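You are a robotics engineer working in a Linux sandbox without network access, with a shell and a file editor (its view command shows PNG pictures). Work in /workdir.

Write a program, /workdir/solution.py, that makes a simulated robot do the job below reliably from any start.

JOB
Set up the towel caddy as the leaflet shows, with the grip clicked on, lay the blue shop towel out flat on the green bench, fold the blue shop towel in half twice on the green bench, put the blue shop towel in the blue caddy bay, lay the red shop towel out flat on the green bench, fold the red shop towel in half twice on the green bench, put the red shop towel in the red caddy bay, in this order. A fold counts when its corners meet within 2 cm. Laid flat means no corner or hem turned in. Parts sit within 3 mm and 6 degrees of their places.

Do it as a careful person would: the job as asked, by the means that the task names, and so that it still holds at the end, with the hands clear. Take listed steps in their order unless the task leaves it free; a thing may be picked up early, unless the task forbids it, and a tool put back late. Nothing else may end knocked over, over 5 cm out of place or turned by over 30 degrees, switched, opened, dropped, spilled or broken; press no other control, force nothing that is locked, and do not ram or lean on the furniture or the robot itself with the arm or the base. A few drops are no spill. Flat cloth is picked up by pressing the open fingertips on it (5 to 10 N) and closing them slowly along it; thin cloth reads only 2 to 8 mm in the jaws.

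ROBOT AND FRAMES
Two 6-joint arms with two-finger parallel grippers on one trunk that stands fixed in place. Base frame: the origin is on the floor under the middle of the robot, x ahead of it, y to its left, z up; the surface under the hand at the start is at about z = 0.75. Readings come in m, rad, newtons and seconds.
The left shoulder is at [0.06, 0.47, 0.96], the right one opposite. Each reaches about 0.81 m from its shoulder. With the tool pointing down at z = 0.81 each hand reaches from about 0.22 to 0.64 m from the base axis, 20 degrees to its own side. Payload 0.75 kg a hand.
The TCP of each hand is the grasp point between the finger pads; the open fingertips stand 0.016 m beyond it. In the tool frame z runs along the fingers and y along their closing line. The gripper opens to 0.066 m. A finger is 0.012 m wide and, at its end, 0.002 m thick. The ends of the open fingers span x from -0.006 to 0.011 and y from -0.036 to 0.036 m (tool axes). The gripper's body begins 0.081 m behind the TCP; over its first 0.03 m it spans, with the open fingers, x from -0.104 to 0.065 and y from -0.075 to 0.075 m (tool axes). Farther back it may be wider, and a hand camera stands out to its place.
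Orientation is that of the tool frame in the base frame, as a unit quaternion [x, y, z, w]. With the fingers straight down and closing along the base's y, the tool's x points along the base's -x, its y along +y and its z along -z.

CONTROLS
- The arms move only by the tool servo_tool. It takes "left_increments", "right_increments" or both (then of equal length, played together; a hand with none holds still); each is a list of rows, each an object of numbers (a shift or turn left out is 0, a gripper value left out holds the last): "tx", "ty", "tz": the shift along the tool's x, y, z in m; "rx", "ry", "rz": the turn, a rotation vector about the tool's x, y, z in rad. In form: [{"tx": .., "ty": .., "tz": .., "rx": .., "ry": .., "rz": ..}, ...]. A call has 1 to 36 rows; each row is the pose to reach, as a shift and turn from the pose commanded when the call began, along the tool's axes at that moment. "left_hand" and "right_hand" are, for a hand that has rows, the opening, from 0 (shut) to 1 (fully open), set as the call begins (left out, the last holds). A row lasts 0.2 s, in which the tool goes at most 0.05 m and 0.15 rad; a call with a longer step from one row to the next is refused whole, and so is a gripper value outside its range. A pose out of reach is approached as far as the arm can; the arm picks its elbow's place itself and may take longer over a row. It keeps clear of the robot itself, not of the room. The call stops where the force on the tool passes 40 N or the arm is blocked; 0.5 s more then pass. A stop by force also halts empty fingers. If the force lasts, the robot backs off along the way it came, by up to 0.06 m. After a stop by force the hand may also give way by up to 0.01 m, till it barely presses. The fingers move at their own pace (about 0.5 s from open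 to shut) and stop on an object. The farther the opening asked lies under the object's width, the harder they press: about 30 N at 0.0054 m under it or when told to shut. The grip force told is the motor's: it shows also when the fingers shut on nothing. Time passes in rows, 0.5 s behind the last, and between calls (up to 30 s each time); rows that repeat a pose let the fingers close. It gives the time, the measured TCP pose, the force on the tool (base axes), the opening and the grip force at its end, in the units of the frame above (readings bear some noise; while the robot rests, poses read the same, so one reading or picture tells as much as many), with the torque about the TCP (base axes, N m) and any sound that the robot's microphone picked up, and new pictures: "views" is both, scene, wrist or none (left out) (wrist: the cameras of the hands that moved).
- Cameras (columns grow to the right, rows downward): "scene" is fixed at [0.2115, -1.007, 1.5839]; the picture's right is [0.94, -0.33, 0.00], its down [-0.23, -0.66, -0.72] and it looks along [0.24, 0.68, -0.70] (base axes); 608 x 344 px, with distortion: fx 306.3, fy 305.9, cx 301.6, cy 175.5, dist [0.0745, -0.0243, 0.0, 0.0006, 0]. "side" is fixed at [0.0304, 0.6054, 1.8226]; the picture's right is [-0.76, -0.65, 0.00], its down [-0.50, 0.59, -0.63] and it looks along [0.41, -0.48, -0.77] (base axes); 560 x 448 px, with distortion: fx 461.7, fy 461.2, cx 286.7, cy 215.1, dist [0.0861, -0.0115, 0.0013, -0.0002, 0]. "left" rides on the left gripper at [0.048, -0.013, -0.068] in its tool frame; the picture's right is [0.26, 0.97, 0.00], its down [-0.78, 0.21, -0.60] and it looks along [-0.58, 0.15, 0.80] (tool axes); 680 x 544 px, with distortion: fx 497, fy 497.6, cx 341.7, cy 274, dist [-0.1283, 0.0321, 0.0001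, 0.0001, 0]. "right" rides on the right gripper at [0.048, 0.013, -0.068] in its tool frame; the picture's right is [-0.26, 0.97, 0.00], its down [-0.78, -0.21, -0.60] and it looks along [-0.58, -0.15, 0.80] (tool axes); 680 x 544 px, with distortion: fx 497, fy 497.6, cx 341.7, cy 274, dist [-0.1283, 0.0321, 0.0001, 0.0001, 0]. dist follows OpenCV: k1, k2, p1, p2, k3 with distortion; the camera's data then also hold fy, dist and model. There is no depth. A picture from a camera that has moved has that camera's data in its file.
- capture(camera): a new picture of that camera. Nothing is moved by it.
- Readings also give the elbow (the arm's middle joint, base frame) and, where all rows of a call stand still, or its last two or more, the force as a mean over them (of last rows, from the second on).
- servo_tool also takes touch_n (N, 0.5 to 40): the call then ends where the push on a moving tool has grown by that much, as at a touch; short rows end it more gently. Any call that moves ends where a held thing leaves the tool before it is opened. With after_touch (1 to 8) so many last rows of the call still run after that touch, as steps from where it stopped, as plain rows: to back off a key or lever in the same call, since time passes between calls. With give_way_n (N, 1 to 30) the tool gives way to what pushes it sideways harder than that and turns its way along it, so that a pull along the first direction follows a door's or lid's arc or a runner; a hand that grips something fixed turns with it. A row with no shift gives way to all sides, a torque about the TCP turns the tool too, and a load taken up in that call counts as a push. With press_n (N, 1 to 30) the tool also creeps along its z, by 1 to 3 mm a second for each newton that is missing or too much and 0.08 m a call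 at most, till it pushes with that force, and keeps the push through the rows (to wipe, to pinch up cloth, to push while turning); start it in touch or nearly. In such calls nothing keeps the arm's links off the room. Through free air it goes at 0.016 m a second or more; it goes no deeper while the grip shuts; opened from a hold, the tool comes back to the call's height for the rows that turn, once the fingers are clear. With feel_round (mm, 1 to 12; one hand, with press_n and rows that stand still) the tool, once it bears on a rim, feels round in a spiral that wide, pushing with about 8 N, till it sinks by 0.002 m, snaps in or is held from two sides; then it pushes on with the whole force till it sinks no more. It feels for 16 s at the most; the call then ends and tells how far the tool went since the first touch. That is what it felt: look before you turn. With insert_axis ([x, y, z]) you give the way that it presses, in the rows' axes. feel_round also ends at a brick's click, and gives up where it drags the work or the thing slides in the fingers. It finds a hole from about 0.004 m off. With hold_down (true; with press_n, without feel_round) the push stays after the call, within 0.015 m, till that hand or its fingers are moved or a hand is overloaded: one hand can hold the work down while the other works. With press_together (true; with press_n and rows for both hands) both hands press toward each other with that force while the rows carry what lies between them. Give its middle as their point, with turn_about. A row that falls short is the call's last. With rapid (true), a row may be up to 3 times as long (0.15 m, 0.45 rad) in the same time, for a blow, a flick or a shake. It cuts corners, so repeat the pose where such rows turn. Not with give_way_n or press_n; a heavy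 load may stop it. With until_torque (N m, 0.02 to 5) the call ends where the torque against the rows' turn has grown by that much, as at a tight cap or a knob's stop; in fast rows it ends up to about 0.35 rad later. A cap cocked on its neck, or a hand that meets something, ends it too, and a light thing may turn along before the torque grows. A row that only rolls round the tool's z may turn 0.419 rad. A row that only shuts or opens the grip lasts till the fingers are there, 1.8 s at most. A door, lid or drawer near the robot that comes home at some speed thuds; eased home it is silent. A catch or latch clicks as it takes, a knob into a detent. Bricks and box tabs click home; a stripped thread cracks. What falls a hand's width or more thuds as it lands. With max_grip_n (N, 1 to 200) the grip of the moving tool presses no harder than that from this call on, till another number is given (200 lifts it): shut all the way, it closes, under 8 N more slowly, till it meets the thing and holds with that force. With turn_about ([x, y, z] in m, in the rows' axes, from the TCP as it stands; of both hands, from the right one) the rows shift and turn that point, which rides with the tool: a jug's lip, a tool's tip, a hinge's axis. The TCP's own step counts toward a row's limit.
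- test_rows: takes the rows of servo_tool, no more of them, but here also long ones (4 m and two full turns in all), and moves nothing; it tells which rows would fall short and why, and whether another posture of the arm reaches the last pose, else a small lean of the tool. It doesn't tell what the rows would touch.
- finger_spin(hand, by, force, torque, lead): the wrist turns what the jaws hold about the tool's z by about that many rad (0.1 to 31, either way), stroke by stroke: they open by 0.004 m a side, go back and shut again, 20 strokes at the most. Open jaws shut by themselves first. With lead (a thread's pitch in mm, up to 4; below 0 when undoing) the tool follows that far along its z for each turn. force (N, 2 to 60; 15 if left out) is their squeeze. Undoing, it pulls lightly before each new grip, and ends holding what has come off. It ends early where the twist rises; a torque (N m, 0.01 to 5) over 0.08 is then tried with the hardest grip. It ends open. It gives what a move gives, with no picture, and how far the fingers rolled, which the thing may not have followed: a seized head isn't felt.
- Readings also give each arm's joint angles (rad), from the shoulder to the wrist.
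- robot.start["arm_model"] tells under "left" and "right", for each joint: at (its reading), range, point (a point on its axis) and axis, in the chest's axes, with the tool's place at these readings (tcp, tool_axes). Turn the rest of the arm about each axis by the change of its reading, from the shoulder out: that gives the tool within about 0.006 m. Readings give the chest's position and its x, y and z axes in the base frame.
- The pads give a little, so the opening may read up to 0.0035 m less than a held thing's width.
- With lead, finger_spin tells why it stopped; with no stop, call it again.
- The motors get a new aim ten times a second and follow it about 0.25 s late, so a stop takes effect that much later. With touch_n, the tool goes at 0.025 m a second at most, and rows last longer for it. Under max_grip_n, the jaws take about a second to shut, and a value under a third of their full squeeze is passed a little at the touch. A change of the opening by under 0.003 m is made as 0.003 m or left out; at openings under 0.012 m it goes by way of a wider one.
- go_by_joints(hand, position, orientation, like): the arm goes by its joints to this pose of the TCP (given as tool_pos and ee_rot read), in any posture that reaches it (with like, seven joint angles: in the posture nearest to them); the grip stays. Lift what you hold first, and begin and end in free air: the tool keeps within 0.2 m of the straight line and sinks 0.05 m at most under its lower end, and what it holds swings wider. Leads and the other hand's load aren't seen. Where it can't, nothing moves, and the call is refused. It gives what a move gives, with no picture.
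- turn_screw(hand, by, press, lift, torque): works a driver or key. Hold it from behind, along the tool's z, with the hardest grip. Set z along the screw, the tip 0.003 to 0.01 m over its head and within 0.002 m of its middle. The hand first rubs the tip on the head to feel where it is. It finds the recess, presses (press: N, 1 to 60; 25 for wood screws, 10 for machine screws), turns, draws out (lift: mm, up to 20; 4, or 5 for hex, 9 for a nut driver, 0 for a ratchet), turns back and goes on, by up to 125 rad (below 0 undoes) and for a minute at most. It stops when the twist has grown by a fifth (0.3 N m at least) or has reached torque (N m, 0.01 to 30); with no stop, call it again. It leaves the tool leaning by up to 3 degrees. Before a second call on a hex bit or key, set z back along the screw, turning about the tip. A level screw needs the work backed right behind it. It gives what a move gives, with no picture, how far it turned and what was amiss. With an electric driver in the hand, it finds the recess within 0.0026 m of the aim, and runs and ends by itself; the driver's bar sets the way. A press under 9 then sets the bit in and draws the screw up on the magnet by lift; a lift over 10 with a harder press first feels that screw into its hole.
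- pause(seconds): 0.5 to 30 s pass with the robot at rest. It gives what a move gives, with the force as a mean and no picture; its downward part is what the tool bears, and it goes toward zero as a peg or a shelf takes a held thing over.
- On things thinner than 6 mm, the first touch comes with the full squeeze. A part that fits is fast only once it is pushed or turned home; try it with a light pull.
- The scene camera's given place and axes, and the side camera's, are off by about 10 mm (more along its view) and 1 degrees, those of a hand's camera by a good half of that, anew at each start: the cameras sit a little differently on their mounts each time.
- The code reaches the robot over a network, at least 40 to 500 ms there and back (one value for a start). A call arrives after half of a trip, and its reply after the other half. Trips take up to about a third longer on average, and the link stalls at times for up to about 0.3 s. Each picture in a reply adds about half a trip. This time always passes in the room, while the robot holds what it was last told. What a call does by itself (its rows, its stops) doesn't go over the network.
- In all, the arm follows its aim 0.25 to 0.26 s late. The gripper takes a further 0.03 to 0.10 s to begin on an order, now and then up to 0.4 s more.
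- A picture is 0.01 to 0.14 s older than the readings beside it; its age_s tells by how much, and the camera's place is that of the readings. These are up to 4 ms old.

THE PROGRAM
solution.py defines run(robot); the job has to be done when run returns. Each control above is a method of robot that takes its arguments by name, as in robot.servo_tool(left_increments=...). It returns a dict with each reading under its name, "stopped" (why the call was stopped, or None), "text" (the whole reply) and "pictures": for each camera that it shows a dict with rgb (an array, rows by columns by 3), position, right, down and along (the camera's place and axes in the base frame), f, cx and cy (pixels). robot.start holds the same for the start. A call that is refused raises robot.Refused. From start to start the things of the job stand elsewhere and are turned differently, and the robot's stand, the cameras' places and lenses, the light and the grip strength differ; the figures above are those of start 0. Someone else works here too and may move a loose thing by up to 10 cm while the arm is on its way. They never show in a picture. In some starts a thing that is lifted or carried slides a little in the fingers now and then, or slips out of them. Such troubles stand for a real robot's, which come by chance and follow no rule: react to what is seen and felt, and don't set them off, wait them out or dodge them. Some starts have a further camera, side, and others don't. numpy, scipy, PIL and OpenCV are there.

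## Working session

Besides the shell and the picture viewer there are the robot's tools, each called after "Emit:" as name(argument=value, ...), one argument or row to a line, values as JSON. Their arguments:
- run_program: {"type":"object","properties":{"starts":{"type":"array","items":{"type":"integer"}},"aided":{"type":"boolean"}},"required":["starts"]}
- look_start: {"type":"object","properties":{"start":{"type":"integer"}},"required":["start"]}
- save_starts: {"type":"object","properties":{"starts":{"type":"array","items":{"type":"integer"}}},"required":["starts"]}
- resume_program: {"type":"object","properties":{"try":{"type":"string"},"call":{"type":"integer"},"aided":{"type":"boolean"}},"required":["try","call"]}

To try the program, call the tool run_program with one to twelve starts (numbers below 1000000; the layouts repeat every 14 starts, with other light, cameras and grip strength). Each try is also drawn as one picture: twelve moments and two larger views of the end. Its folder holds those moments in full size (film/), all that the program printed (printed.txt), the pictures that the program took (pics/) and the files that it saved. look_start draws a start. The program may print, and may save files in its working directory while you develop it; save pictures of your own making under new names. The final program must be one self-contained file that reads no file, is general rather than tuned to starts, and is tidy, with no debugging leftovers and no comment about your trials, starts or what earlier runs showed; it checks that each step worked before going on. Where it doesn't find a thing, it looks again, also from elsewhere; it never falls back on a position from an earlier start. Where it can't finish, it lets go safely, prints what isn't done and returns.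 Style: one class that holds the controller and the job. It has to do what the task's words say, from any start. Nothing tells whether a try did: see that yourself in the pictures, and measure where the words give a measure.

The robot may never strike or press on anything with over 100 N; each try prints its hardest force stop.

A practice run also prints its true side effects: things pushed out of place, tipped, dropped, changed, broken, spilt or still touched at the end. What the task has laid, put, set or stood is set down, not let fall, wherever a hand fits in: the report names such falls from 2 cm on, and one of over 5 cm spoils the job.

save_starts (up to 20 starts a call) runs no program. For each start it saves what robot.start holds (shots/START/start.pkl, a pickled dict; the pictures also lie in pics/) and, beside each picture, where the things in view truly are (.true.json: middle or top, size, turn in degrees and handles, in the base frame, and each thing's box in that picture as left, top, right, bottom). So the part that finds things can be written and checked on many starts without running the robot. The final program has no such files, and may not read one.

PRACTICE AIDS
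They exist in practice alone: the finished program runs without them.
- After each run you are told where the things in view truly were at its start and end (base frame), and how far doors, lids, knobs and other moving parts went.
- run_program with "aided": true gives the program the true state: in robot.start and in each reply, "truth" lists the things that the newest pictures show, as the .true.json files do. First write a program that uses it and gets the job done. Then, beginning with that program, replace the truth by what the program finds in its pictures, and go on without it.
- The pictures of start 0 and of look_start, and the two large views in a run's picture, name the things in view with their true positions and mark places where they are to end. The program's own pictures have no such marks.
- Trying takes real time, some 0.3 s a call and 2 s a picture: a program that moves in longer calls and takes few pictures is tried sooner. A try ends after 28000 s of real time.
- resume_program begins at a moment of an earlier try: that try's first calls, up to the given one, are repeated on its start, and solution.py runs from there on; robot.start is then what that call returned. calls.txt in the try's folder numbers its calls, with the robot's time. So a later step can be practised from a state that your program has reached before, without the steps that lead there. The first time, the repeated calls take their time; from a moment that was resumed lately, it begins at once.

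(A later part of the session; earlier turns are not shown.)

```bash
cd /workdir && wc -l src/*; sed -n 1,420p src/p7_towel.py
```

```text
   194 src/p0_head.py
    82 src/p1_init.py
   184 src/p2_motion.py
   199 src/p3_vision.py
   125 src/p4_calib.py
   318 src/p5_caddy.py
   143 src/p6_towel_vision.py
   613 src/p7_towel.py
  1858 total

    # -------------------------------------------------------------- handling a towel

    def can_work(self, hand, pose):
        """Whether the hand can be at this pose near the bench, clear of the room and of the robot's body."""
        return self.clear_of_room(pose) and body_of(pose)[:, 0].min() > 0.165 and self.posture(hand, pose) is not None

    def holds_cloth(self, hand):
        return 0.0009 < self.width(hand) < 0.02

    def half_span(self, hands):
        """Half the distance between the fingertips of these hands."""
        tips = [fingertips_of(self.pose(hand)) for hand in hands]
        return np.linalg.norm(tips[0] - tips[-1]) / 2

    def approach(self, towel, poses, opening):
        """Brings the hands over their poses, by way of a look. Tells whether the towel is still as it was."""
        middle = np.mean([pose[0] for pose in poses.values()], 0)
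        for hand in HANDS:
            if hand not in poses:
                self.park(hand)
        for hand, pose in poses.items():
            self.jump(hand, (pose[0] + 0.08 * UP + 0.02 * unit(pose[0] - middle), pose[1]))
        self.move({hand: raised(pose, 0.07) for hand, pose in poses.items()}, grip=dict.fromkeys(poses, opening))
        return all(self.unmoved(towel, self.look(hand), fingertips_of(pose)) for hand, pose in poses.items())

    def touch_down(self, poses, force):
        """Lowers the fingertips onto the cloth at the poses and presses them on it."""
        self.move({hand: raised(pose, 0.025) for hand, pose in poses.items()})
        push = np.outer([0, 0, 0, 0.4, 0.8, 1], -force * UP)
        self.follow({hand: [raised(pose, z) for z in (0.016, 0.007, 0.002, 0, 0, 0)] for hand, pose in poses.items()},
                    forces=dict.fromkeys(poses, push))

    def let_go(self, hands, opening=0.45):
        """Opens the hands by stages and lifts them off the cloth."""
        self.follow({hand: [self.arms[hand].goal] * 3 for hand in hands}, grip=dict.fromkeys(hands, opening))
        self.follow({hand: [raised(self.arms[hand].goal, z) for z in (0.005, 0.01)] for hand in hands})
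        self.move({hand: [self.arms[hand].goal[0] + z * UP for z in (0.005, 0.08)] for hand in hands}, speed=0.1,
                  grip=dict.fromkeys(hands, 1.0))

    def slide_towel(self, towel, point, goal, angle):
        """Slides the towel under two fingertips so that it turns by the angle and its point comes to the goal.

        Returns it as it then lies.
        """
        depth = ndimage.distance_transform_edt(towel.inner)
        deep = towel.points[depth > 0.6 * depth.max()]
        middle = at(deep[np.argmin(np.linalg.norm(deep - towel.centre, axis=1))], 0)
        axis = bearing(np.linalg.eigh(np.cov(towel.points[towel.inner][:, :2].T))[1][:, 1])
        end, options = goal + turn(angle * UP) @ (middle - point), []

        def least_leaning(hand, yaw, share):
            poses = (fingertips_over(middle + share * (end - middle), hand_down(yaw + share * angle, pitch), 0.002)
                     for pitch in (0, 0.12, -0.12, 0.24, -0.24, 0.36, -0.36))
            return next((pose for pose in poses if self.can_work(hand, pose) and self.can_work(hand, raised(pose, 0.1))), None)

        for hand, yaw in itertools.product(HANDS, axis + np.arange(8) * np.pi / 4):
            path = list(itertools.takewhile(bool, (least_leaning(hand, yaw, k / 12) for k in range(13))))
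            rolls = np.array([self.posture(hand, pose)[5] for pose in path])
            path = path[:min([len(path), *(np.flatnonzero(np.abs(np.diff(rolls)) > 1) + 1)])]
            if len(path) > 1:
                awkward = 0.9 * np.cos(yaw - axis) ** 2 + 0.1 * np.abs(rolls).max() + 10 * max(1 + pose[1][2, 2] for pose in path)
                options.append((len(path) - awkward, hand, path))
        if not options:
            return towel
        _, hand, path = max(options, key=lambda option: option[0])
        if self.approach(towel, {hand: path[0]}, 1.0):
            self.move({hand: raised(path[0], 0.03)})
            for level in (0.018, 0.012, 0.006, 0.0) if self.folds_of(towel) is None else (0.0,):
                self.follow({hand: [raised(path[0], level)] * 2}, forces={hand: -2 * UP})
                height = self.pose(hand)[0][2] - path[0][0][2]
                if height > level + 0.001:
                    break
            self.log("slide", hand, len(path), np.degrees(angle), level, height)
            self.move({hand: [raised(pose, max(level, height - 0.001)) for pose in path]}, speed=0.1, rest=1,
                      forces={hand: -3 * UP})
            self.move({hand: self.pose(hand)[0] + 0.09 * UP})
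            slid = self.find_towel(towel.colour, fingertips_of(self.pose(hand)))
            if np.linalg.norm(slid.outline[::20, None] - towel.outline, axis=2).min(1).mean() > 0.006:
                self.laid = turn(angle * (len(path) - 1) / 12 * UP) @ self.laid
            return slid
        return self.find_towel(towel.colour, towel.centre)

    @staticmethod
    def grip_pose(grip, inside=0.0, height=0.0, tilt=0.0):
        """The tool's pose with its fingertips this far inward of the grip's point; tilt points them inward."""
        rotation = turn(tilt * np.cross(grip.inward, UP)) @ hand_down(bearing(grip.along), grip.pitch)
        return fingertips_over(grip.point + inside * grip.inward, rotation, grip.point[2] - BENCH_Z + height)

    def plan_grips(self, spots, least=0.0, sweep=0.0):
        """Grips at spots, given for each hand as a point, the way the hand faces and the way into the cloth.

        Each hand leans as little as it may. None if the hands cannot be there together.
        """
        choices = [[grip for pitch in np.arange(least, 0.76, 0.05)
                    for grip in [SimpleNamespace(point=point, along=along, inward=inward, pitch=pitch)]
                    if all(self.can_work(hand, self.grip_pose(grip, *off)) for off in itertools.product({0, -sweep}, (0, 0.09)))]
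                   for hand, (point, along, inward) in spots.items()]
        ways = np.array([heading(angle) for angle in np.arange(0, np.pi, 0.2)]).T
        for grips in sorted(itertools.product(*choices), key=lambda grips: sum(grip.pitch ** 2 for grip in grips)):
            spans = [body_of(self.grip_pose(grip)) @ ways for grip in grips]
            if len(grips) == 1 or (spans[0].min(0) - spans[1].max(0)).max() > 0.005:
                return dict(zip(spots, grips))
        return None

    def plan_tow(self, routes):
        """The poses of shut fingertips that press on the cloth along routes of points, as far as they can go."""
        def spot(hand, point, swivel):
            shoulder = self.arms[hand].points[1]
            along = heading(bearing(point - shoulder) - np.sign(shoulder[1]) * swivel)
            return point + 0.005 * along, along, np.cross(UP, along)

        best = []
        for swivels in itertools.product((0.4, 0.0, 0.8), repeat=len(routes)):
            plans = (self.plan_grips({hand: spot(hand, *stop) for hand, *stop in zip(routes, stops, swivels)}, 0.25)
                     for stops in zip(*routes.values()) if min(stop[0] for stop in stops) > 0.26)
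            best = max(best, list(itertools.takewhile(bool, plans)), key=len)
            if len(best) == min(map(len, routes.values())):
                break
        return {hand: [self.grip_pose(plan[hand]) for plan in best] for hand in routes} if len(best) > 1 else None

    def tow(self, towel, paths):
        """Draws the cloth along the bench under the fingertips; that leaves no crease. Returns the towel as it then lies."""
        poses, place = {hand: path[0] for hand, path in paths.items()}, towel.centre
        if self.approach(towel, poses, 0.0):
            self.touch_down(poses, 5)
            self.move({hand: path[1:] for hand, path in paths.items()}, speed=0.1, rest=1, forces=dict.fromkeys(paths, -5 * UP))
            self.log("towed", [(gap(path[-1], self.pose(hand))[:3] * 1000, fingertips_of(path[-1]) * 1000) for hand, path in paths.items()])
            self.move({hand: self.pose(hand)[0] + 0.09 * UP for hand in paths})
            ends = np.mean([path[-1][0] for path in paths.values()], 0)
            place = ends + 0.08 * unit(towel.centre - ends)
        self.hold(list(paths), grip=dict.fromkeys(paths, 1.0))
        return self.find_towel(towel.colour, place)

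    def pinch(self, towel, grips, bite, plies=1):
        """Pinches up so many plies at each grip; a hand that gets nothing tries again a little farther in.

        Tells whether every hand holds them and no more.
        """
        poses = {hand: self.grip_pose(grip, tilt=LEVEL * (plies == 2)) for hand, grip in grips.items()}
        if not self.approach(towel, poses, (TUNE.seed[0] if plies == 2 else bite) / JAW):
            return False
        if plies == 2:
            self.crease(grips, poses, bite)
        for attempt in range(3):
            if attempt:
                self.move({hand: raised(pose, 0.02) for hand, pose in poses.items()}, 0.1)
                self.hold(list(poses), grip=dict.fromkeys(poses, bite / JAW))
            self.touch_down(poses, 10 if plies == 2 else 7)
            if self.hold(list(poses), 2, grip=dict.fromkeys(poses, 0.0), max_grip_n=30):
                self.hold(list(poses), 2, grip=dict.fromkeys(poses, 0.0))
            self.log("pinched", [(gap(poses[hand], self.pose(hand))[:3] * 1000, self.width(hand), grips[hand].pitch) for hand in poses])
            poses = {hand: (pose[0] + 0.003 * (grips[hand].along + grips[hand].inward), pose[1])
                     for hand, pose in poses.items() if not self.holds_cloth(hand)}
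            if not poses:
                return plies > 1 or max(map(self.width, grips)) < 0.005
        return False

    def crease(self, grips, poses, opening):
        """Nips a crease into the strip under both hands and strokes it flat again, so that its two plies rise
        as one in the pinch that follows."""
        for shift in TUNE.nips:
            spots = {hand: (pose[0] + shift * grips[hand].inward, pose[1]) for hand, pose in poses.items()}
            self.touch_down(spots, 10)
            self.hold(HANDS, 2, grip=dict.fromkeys(HANDS, TUNE.seed[1] / JAW), max_grip_n=30)
            self.mark("seed")
            self.hold(HANDS, 2, grip=dict.fromkeys(HANDS, TUNE.seed[0] / JAW))
            self.follow({hand: [raised(pose, z) for z in (0, 0, 0.002, 0.008, 0.016, 0.02)] for hand, pose in spots.items()})
        self.hold(HANDS, grip=dict.fromkeys(HANDS, opening / JAW))

    def sweep(self, grips, widths, tilt, force):
        """Takes the pressed fingers through these widths: the inner one stands still at the grip's point,
        and the outer one sweeps over the cloth."""
        def poses(width):
            return {hand: self.grip_pose(grip, -width / 2, -width / 2 * np.sin(tilt), tilt)
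                    for hand, grip in grips.items()}

        self.touch_down(poses(widths[0]), force)
        for width in widths[1:]:
            self.follow({hand: [pose] for hand, pose in poses(width).items()}, forces=dict.fromkeys(grips, -force * UP),
                        grip=dict.fromkeys(grips, width / JAW * (width > 0.011)), max_grip_n=30)
        self.hold(list(grips), 2)
        self.log("swept", [(gap(poses(widths[-1])[hand], self.pose(hand))[:3] * 1000, self.width(hand)) for hand in grips])

    def carry(self, routes, speed):
        """Moves held cloth; after a stop it goes on to the routes' ends. Tells whether every hand still holds it."""
        if self.move(routes, speed):
            self.move({hand: route[-1] for hand, route in routes.items()}, speed)
        return all(map(self.holds_cloth, routes))

    def choose_hem(self, towel, boldness=0.0, favoured=0):
        """The two corners that most likely end one hem, the left hand's first, and whether that hem is to be
        the far one (1) or the near one (-1), of which one may be favoured. None if there are no such corners."""
        options = []
        for first, second in itertools.permutations(self.corners_of(towel)[:7], 2):
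            side = self.side_of(towel, first.index, second.index)
            if 0.11 < side.span < SIDE + 0.015 and side.length < 1.1 * SIDE and max(first.doubt, second.doubt) < 3.3:
                way = 1 if side.outward[0] > -0.3 else -1
                doubt = (first.doubt + second.doubt + side.blur / 5 + 15 * side.bulge.max() - 33 * side.bulge.min()
                         - (0.3 * way + 2 * favoured) * side.outward[0] - 1.5 * side.span + boldness * self.chance.normal())
                options.append((doubt, (first, second)[::-way], way))
        options.sort(key=lambda option: option[0])
        self.log("pairs", [(o[0], o[1][0].point[:2], o[1][1].point[:2]) for o in options[:3]])
        return options[0][1:] if options else None

    @staticmethod
    def spot_on_hem(corner, other, side):
        """Where fingers close across the hem just inside a corner: the point, the way along the hem and the way
        into the cloth. side tells which of the corner's legs leads to the other corner.

        A corner that is folded under the rest shows that hem as its other leg.
        """
        chord = bearing(other.point - corner.point)
        if corner.covered[side] > 0.015:
            along = corner.legs[-side]
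            inward = -side * np.cross(UP, along)
            return corner.point + TUNE.edge * along + 0.009 * inward, along, inward
        along = heading(chord + np.clip(wrap(bearing(corner.legs[side]) - chord), -0.6, 0.6))
        point = corner.point + TUNE.inset * along
        along = heading(bearing(along) + np.clip(wrap(chord - bearing(along)), -0.35, 0.35))
        inward = side * np.cross(UP, along)
        return point + 0.012 * inward, along, inward

    def grips_on_hem(self, corners, way):
        """Grips at both ends of a hem, or None."""
        return self.plan_grips({hand: self.spot_on_hem(corner, other, side) for hand, corner, other, side
                                in zip(HANDS, corners, corners[::-1], (-way, way))}, 0.2)

    def stretch(self, towel, corners, way):
        """Tows the corners apart till their hem lies straight between the arms.

        Returns the towel as it then lies and the hem's ends; those are None if the corners did not come along.
        """
        ends = [at((0.39 + 0.1 * way, WORK[1] + side * 0.127), 0) for side in (1, -1)]
        paths = self.plan_tow({hand: np.linspace(corner.point + 0.009 * corner.inward, end, 6)
                               for hand, corner, end in zip(HANDS, corners, ends)})
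        if not paths:
            return self.slide_towel(towel, towel.centre, WORK, 0.0), None
        towel = self.tow(towel, paths)
        tips = [int(np.argmax(towel.outline @ (0.6 * way, side, 0) - 0.5 * np.linalg.norm(towel.outline - end, axis=1)))
                for side, end in zip((1, -1), ends)]
        misses = np.linalg.norm(towel.outline[tips] - ends, axis=1)
        self.log("stretched", len(paths["left"]), misses * 1000, towel.outline[tips] * 1000)
        return towel, self.corners_of(towel, tips) if misses.max() < 0.05 else None

    def tease(self, towel, corners):
        """Draws out the first of these corners that a hand can reach. Returns the towel as it then lies."""
        for corner in corners:
            route = corner.point + np.outer([0.009, -0.02, -0.05], corner.inward)
            ahead = np.linalg.norm(towel.points - corner.point + 0.04 * corner.inward, axis=2) < 0.025
            if towel.ground[ahead].mean() > 0.85 and route[0][0] > 0.26:
                for hand in HANDS[::1 if corner.point[1] > WORK[1] else -1]:
                    paths = self.plan_tow({hand: route})
                    if paths:
                        return self.tow(towel, paths)
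        return towel

    def lay_out(self, grips, way):
        """Lifts the held hem till the towel hangs, draws it taut and lays it down away from the robot (way 1)
        or toward it (-1)."""
        def route(stops, half):
            pitch = 0.2 + 7 * max(0.0, 0.1 - half) * (len(grips) - 1)
            return {hand: [fingertips_over((x, WORK[1] + side * half),
                                           turn([0, -far * (way < 0), 0]) @ hand_down(-side * np.pi / 2, pitch + 0.5 * far),
                                           height)
                           for run, height in stops for x in [WORK[0] + way * run]
                           for far in [np.clip(x - 0.35, 0, 1) * (0.3 + 7 * height)]]
                    for hand in grips for side in [1 if hand == "left" else -1]}

        widest = (SIDE / 2 - TUNE.inset - 0.001) * (len(grips) - 1)
        half = min(self.half_span(grips), widest)
        start = {hand: self.pose(hand) for hand in grips}
        if not self.carry({hand: [raised(pose, 0.07)] for hand, pose in start.items()}, 0.1):
            self.log("lost early", [self.width(hand) for hand in grips])
            self.move({hand: raised(pose, 0.006) for hand, pose in start.items()}, 0.1)
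            return
        self.carry(route(LIFT[:1], half), 0.2)
        while half < widest and half - self.half_span(grips) < 0.004:
            half = min(half + 0.006, widest)
            self.follow({hand: stops * 2 for hand, stops in route(LIFT[:1], half).items()})
            self.log("taut", half * 1000, self.half_span(grips) * 1000)
        half = min(half, self.half_span(grips) + 0.003)
        self.carry(route(LIFT[1:], half), 0.2)
        self.log("hanging", half * 1000, [self.width(hand) for hand in grips])
        self.hold(list(grips), 3)
        self.carry(route(LAY, half), 0.15)
        self.laid = way * heading(0.0)

    def grip_in_caddy(self, towel):
        """A grip in the middle of a towel that lies in or on the caddy, away from the walls. None if it lies clear."""
        u, v, _ = np.moveaxis(np.abs((towel.points - self.caddy[0]) @ self.caddy[1]), 2, 0)
        beyond = np.maximum(u - CADDY_U, v - CADDY_V)
        if (towel.inner & (beyond < -0.01)).sum() < 2500:
            return None
        free = (beyond < -0.035) & (u > 0.08) | (beyond > 0.03)
        k = np.unravel_index(np.argmax(ndimage.distance_transform_edt(towel.inner) * free), free.shape)
        along, inward, _ = self.caddy[1].T
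        return self.plan_grips({"right": (at(towel.points[k], (FLOOR + 0.002) * (beyond[k] < 0)), along, inward)})

    def offer_hem(self, towel, boldness, way):
        """Moves the towel till both hands can take one of its hems.

        Returns it as it then lies, the grips (None if it came to none) and the way in which to lay it.
        """
        def turn_for(left, right):
            return wrap(-np.pi / 2 - bearing(right.point - left.point))

        if np.linalg.norm(towel.centre - WORK) > 0.15:
            corners, way = self.choose_hem(towel) or (None, 0)
            towel = self.tease(towel, self.corners_of(towel)[:1])
            towel = self.slide_towel(towel, towel.centre, WORK - [0.015, 0, 0], way and np.clip(turn_for(*corners), -1.15, 1.15))
        for _ in range(3):
            corners, way = self.choose_hem(towel, boldness, way) or (None, 0)
            if not corners:
                break
            grips = self.grips_on_hem(corners, way)
            if grips:
                return towel, grips, way
            if towel.area > 0.04:
                towel, corners = self.stretch(towel, corners, way)
                return towel, corners and self.grips_on_hem(corners, way), way
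            middle = (corners[0].point + corners[1].point) / 2
            towel = self.slide_towel(towel, middle, WORK + [0.045 * way - 0.03, 0, 0], turn_for(*corners))
        return self.tease(towel, self.chance.permutation(self.corners_of(towel)[:3])), None, 0

    def spread(self, towel, boldness, favoured=0):
        """Takes the towel by a hem and lays it out, or does what makes that possible. Returns it as it then lies.

        boldness is how far chance may overrule the choice of the hem.
        """
        grips, way, plies = self.grip_in_caddy(towel), 1, 8
        if not grips:
            (towel, grips, way), plies = self.offer_hem(towel, boldness, favoured), 1
        if not grips:
            return towel
        place = towel.centre
        if self.pinch(towel, grips, 0.032, plies):
            self.lay_out(grips, way)
            place = WORK
        self.let_go(list(grips))
        return self.find_towel(towel.colour, place)

    def square_of(self, towel, width):
        """The towel's corners, from the far right one anticlockwise with a side of this width as the far one,
        and the turn that would square it to the robot."""
        quad = self.quad_of(towel)
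        sides = np.roll(quad.corners, -1, 0) - quad.corners
        angles = [wrap(np.pi / 2 - bearing(sides[k] - sides[k - 2])) for k in range(4)]
        far = min(range(4), key=lambda k: abs(angles[k]) + 9 * (abs(quad.sides[k] - width) > 0.06))
        return np.roll(quad.corners, -far, 0), angles[far]

    def smooth(self, towel, far):
        """Strokes the two near or far corners of the spread towel outward. Returns it as it then lies."""
        far_right, far_left, near_left, near_right = self.square_of(towel, SIDE)[0]
        pair, spots = (far_left, far_right) if far else (near_left, near_right), {}
        for hand, corner, other in zip(HANDS, pair, pair[::-1]):
            along = unit(other - corner)
            across = unit(towel.centre - corner - (towel.centre - corner) @ along * along)
            inward, along = np.cos(0.6) * across + np.sin(0.6) * along, np.cos(0.6) * along - np.sin(0.6) * across
            spots[hand] = (corner + 0.003 * along + 0.048 * inward, along, inward)
        grips = self.plan_grips(spots, 0.35 if far else 0.1, JAW / 2)
        self.log("smooth", grips and [grip.pitch for grip in grips.values()])
        if grips and self.approach(towel, {hand: self.grip_pose(grip) for hand, grip in grips.items()}, 0.0):
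            self.sweep(grips, np.linspace(0.004, 0.064, 6), -0.015, 3)
            self.move({hand: self.pose(hand)[0] + 0.08 * UP for hand in HANDS}, speed=0.15)
        return self.find_towel(towel.colour, towel.centre)

    def skew_of(self, towel):
        """How far the spread towel's far hem lies to the left of its near one."""
        squared = towel.points[towel.inner] @ turn(self.square_of(towel, SIDE)[1] * UP).T
        return 12 * np.cov(squared[:, :2].T)[0, 1] / SIDE

    def shear(self, towel, change):
        """Draws the ends of a diagonal apart till the skew has changed by so much. Returns the towel as it then lies."""
        far_right, far_left, near_left, near_right = self.square_of(towel, SIDE)[0]
        ends = (far_left, near_right) if change > 0 else (near_left, far_right)
        ways = dict(zip(HANDS, np.outer([1, -1], unit(ends[0] - ends[1]))))
        paths = self.plan_tow({hand: end - np.outer([0.034, 0.022], ways[hand]) for hand, end in zip(HANDS, ends)})
        if not paths:
            return self.slide_towel(towel, towel.centre, WORK, 0.0)
        poses = {hand: path[0] for hand, path in paths.items()}
        if self.approach(towel, poses, 0.0):
            self.touch_down(poses, 5)
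            start = self.half_span(HANDS)
            for pull in np.arange(0.003, 0.018, 0.0015):
                self.follow({hand: [nudge(pose, np.r_[pull * ways[hand], 0, 0, 0])] for hand, pose in poses.items()},
                            forces=dict.fromkeys(HANDS, -5 * UP))
                if self.half_span(HANDS) - start > abs(change) / 8 ** 0.5 + TUNE.slack:
                    break
            self.log("sheared", change * 1000, pull * 1000, (self.half_span(HANDS) - start) * 1000)
            self.move({hand: self.pose(hand)[0] + 0.08 * UP for hand in HANDS}, speed=0.15)
        return self.find_towel(towel.colour, towel.centre)

    def neaten(self, towel):
        """Smooths the spread towel's corners and pulls it square. Returns it as it then lies.

        Cloth springs back part of the way, so the squaring is overdone a little.
        """
        wished = -TUNE.over * np.sign(self.skew_of(towel))
        self.log("skew", self.skew_of(towel) * 1000)
        for far in (False, True):
            towel = self.smooth(towel, far)
        for _ in range(2):
            quad = self.quad_of(towel)
            if quad.curls.max() > CURL:
                towel = self.smooth(towel, quad.corners[quad.curls.argmax()][0] > towel.centre[0])
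        for _ in range(2):
            change = wished - self.skew_of(towel)
            self.log("skew", self.skew_of(towel) * 1000)
            if self.folds_of(towel) == 0 and abs(change) > 0.003:
                towel = self.shear(towel, change)
        self.log("skew", self.skew_of(towel) * 1000)
        return towel

    def fold(self, towel, folds):
        """Folds the towel in half, or first slides it to where that can be done. Returns it as it then lies.

        Both hands pinch up its middle, so that the halves hang side by side, and draw them down onto the bench.
        """
        (far_right, far_left, near_left, near_right), angle = self.square_of(towel, SIDE / (folds + 1))
```

```bash
cd /workdir && sed -n 420,900p src/p7_towel.py
```

```text
        (far_right, far_left, near_left, near_right), angle = self.square_of(towel, SIDE / (folds + 1))
        way, spots = TUNE.way if folds else -np.sign(self.laid[0]), []
        if folds and self.laid @ heading(-angle) < 0:
            return self.slide_towel(towel, towel.centre, WORK, wrap(angle + np.pi))
        for side, far, near in ((-1, far_left, near_left), (1, far_right, near_right)):
            ahead = unit(far - near)
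            inward = side * np.cross(UP, ahead)
            spot = (far + near) / 2 + 0.03 * inward
            before, behind, beside = (self.span_of(towel, spot, axis) for axis in (ahead, -ahead, -inward))
            creased = -way * (2 * TUNE.shift if folds else np.clip(SIDE - before - behind, 0, 0.008))
            spots.append(spot + (before - behind + creased) / 2 * ahead + (TUNE.insets[folds] - beside) * inward)
            self.log("spans", before * 1000, behind * 1000, beside * 1000, spots[-1] * 1000)
        left, right = spots
        along = unit(right - left)
        ahead = np.cross(UP, along)
        grips = self.plan_grips({"left": (left, along, ahead), "right": (right, -along, ahead)}, 0.35)
        if not grips or abs(angle) > 0.4:
            return self.slide_towel(towel, towel.centre, WORK, angle)
        middle, length, place = (left + right) / 2, SIDE / 2 - 0.014 * (folds + 1), towel.centre
        square, start = turn((-np.pi / 2 - bearing(along)) * UP), 0.395 - way * 0.115
        stops = []
        for (run, height), most in zip(DRAPES[folds], LEANS * (TUNE.lean if folds else 1)):
            for lean in np.r_[most:0:-0.1, 0]:
                poses = {hand: fingertips_over((start + way * length * run, WORK[1], 0) + square @ (grip.point - middle),
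                                               turn([0, way * lean, 0]) @ square @ self.grip_pose(grip)[1], length * height)
                         for hand, grip in grips.items()}
                if all(self.can_work(hand, pose) for hand, pose in poses.items()):
                    break
            stops.append(poses)
        if self.pinch(towel, grips, TUNE.bites[folds], folds + 1):
            self.truth("pinched")
            self.carry({hand: [self.grip_pose(grip, 0, 0.06), self.grip_pose(grip, 0, DRAPES[folds][0][1] * length)]
                        for hand, grip in grips.items()}, 0.12)
            self.hold(HANDS, 2)
            self.truth("plumb")
            self.carry({hand: [stops[0][hand]] for hand in HANDS}, 0.12)
            self.hold(HANDS, 2)
            self.truth("hanging")
            self.carry({hand: [stop[hand] for stop in stops[1:]] for hand in HANDS}, 0.12)
            self.log("widths", [self.width(hand) for hand in HANDS])
            self.laid = way * heading(0.0 if folds else -np.pi / 2 * TUNE.flip)
            place = (start + way * (length * DRAPES[folds][-1][0] - SIDE / 4), WORK[1])
        self.let_go(HANDS, 0.25)
        return self.find_towel(towel.colour, place)

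    def is_trim(self, towel):
        """Whether no ply sticks out of the twice folded towel."""
        quad = self.quad_of(towel)
        return quad.sides.max() + quad.curls.max() + quad.bends.max() < SIDE / 2 + 0.024

    def unfold(self, towel):
        """Takes a badly folded towel by the top of its open end, lays it out as a strip and turns the strip's hem
        away from the robot. Returns it as it then lies."""
        _, _, left, right = self.square_of(towel, SIDE / 2)[0]
        along = unit(right - left)
        ahead = np.cross(UP, along)
        grips = self.plan_grips({"left": (left + 0.02 * along + 0.03 * ahead, along, ahead),
                                 "right": (right - 0.02 * along + 0.03 * ahead, -along, ahead)}, 0.35)
        if not grips:
            return towel
        if self.pinch(towel, grips, 0.032, 4):
            self.lay_out(grips, -1)
        self.let_go(HANDS)
        towel = self.find_towel(towel.colour, WORK)
        return self.slide_towel(towel, towel.centre, WORK, np.pi / 2)

    def stow(self, towel):
        """Scoops up the folded towel by its spine and draws it over the caddy's side into its bay, or first
        slides it to where that can be done. Returns it as it then lies, or None once it is in the bay."""
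        self.park("left")
        self.survey(BAY_VIEWS[towel.colour][:1])
        corners, angle = self.square_of(towel, SIDE / 2)
        inward = min((heading(k * np.pi / 2 - angle) for k in range(4)), key=lambda way: way @ self.laid)
        stage = compose(self.caddy, placed(LABELS[towel.colour], STAGE))[0]
        angle = wrap(bearing(self.caddy[1][:, 1]) - bearing(inward))
        point = towel.centre + (TUNE.scoop - self.span_of(towel, towel.centre, -inward)) * inward
        grips = self.plan_grips({"right": (at(point, 0.003), np.cross(inward, UP), inward)}, 0.0, JAW / 2)
        self.log("stage", angle, (towel.centre - stage) * 1000, bool(grips))
        if not grips or abs(angle) > 0.2 or np.linalg.norm(towel.centre - stage) > 0.025:
            return self.slide_towel(towel, towel.centre, stage, angle)
        grip, wide = grips["right"], min(TUNE.scoop + 0.01, 0.064)
        if self.approach(towel, {"right": self.grip_pose(grip, -wide / 2)}, wide / JAW):
            self.sweep(grips, np.linspace(wide, 0.01, 6), TUNE.tilt, TUNE.force)
            self.truth("scooped")
            if self.holds_cloth("right"):
                route = [compose(self.caddy, fingertips_at((LABELS[towel.colour], v, z), hand_down(0.0, 0.0, lean)))
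                         for v, z, lean in STOWS[TUNE.stow]]
                self.carry({"right": route[:4]}, 0.07)
                self.truth("on rim")
                self.carry({"right": route[4:]}, 0.07)
                self.truth("in bay")
                self.log("width", self.width("right"))
        self.let_go(["right"], TUNE.release)
        return None if self.is_stowed(towel.colour) else self.find_towel(towel.colour, stage)

    def is_stowed(self, colour):
        """Whether the towel lies folded within its bay."""
        self.park("left")
        views = self.survey(BAY_VIEWS[colour])
        middle = compose(self.caddy, placed(LABELS[colour]))[0]
        towel = self.outline_towel(colour, views, middle, FLOOR + 0.006)
        if not towel:
            return False
        self.seen(towel, views)
        u, v, _ = np.abs((towel.outline - middle) @ self.caddy[1]).max(0)
        return self.folds_of(towel) == 2 and u < 0.099 and v < CADDY_V

    def put_away(self, colour):
        """Lays the towel out, folds it twice and stows it. What comes next is read from how it lies."""
        towel, folds, tries, neat, redone = self.find_towel(colour), None, 0, False, 0
        for _ in range(TUNE.steps):
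            seen, favoured = self.folds_of(towel), 0
            packed = folds in (1, 2) and towel.area < 0.4 * SIDE ** 2
            if packed and folds == 1 and redone < TUNE.redo and (seen != 2 or not self.is_trim(towel) or TUNE.force_redo):
                self.log("REDO", seen, self.is_trim(towel))
                towel, seen, favoured, redone, tries = self.unfold(towel), None, 1, redone + 1, 0
            elif packed and TUNE.until > 2 and np.abs(self.quad_of(towel).sides - SIDE / 2).max() < 0.03:
                seen = 2
            elif folds and seen not in (folds, folds + 1):
                break
            folds = seen if seen == 0 or (folds is not None and seen in (folds, folds + 1)) else None
            self.log("STATE", colour, folds)
            self.mark(f"{colour}_{self.robot.n}")
            try:
                if folds is None:
                    if tries > TUNE.passes:
                        break
                    tries, neat = tries + 1, False
                    towel = self.spread(towel, 0.3 * max(0, tries - 5), favoured)
                elif folds == 0 and not neat:
                    towel, neat = self.neaten(towel), True
                elif folds >= TUNE.until:
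                    return
                elif folds < 2:
                    towel = self.fold(towel, folds)
                else:
                    towel = self.stow(towel)
                    if not towel:
                        return
            except (JobError, self.robot.Refused) as trouble:
                self.log("TROUBLE", trouble)
                self.set_down()
                towel = self.find_towel(colour, towel.centre)
        raise JobError(f"the {colour} towel is not folded and stowed")

    def set_down(self):
        """Lowers whatever cloth the hands hold, lets it go and takes them out of the way."""
        holding = [hand for hand in HANDS if self.holds_cloth(hand)]
        for hand in holding:
            pose = self.pose(hand)
            u, v, _ = np.abs((fingertips_of(pose) - self.caddy[0]) @ self.caddy[1])
            lowest = BENCH_Z + 0.015 + RIM * (u < CADDY_U + 0.04 and v < CADDY_V + 0.04)
            self.try_move(hand, raised(pose, min(0.0, lowest - fingertips_of(pose)[2])))
        for hand in holding:
            self.hold([hand], 2, grip={hand: 0.5})
        for hand in HANDS:
            if self.pose(hand)[0][2] < BENCH_Z + 0.1:
                self.try_move(hand, raised(self.pose(hand), 0.07))
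            self.park(hand)

    def try_move(self, hand, pose):
        """Moves as far toward the pose as the hand can reach."""
        start = self.pose(hand)
        for share in (1.0, 0.7, 0.4):
            try:
                return self.move({hand: blend(start, pose, share)}, 0.1)
            except (JobError, self.robot.Refused):
                continue
        return None

    # ------------------------------------------------------------------------- job

    def retire(self, hand):
        """Sets down whatever the hand still holds and takes it out of the way."""
        self.move({hand: self.pose(hand)[0] + 0.05 * UP})
        self.park(hand)

    def run(self):
        steps = [("find the caddy", self.calibrate), ("set up the caddy", self.set_up_caddy),
                 ("put away the blue towel", lambda: self.put_away("blue")),
                 ("put away the red towel", lambda: self.put_away("red"))]
        while steps:
            try:
                steps[0][1]()
            except (JobError, self.robot.Refused) as trouble:
                print(f"Stopped: {trouble}. Not done: {', '.join(name for name, _ in steps)}.")
                break
            steps.pop(0)
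        for hand in HANDS:
            self.park(hand)


def run(robot):
    TowelJob(robot).run()
```

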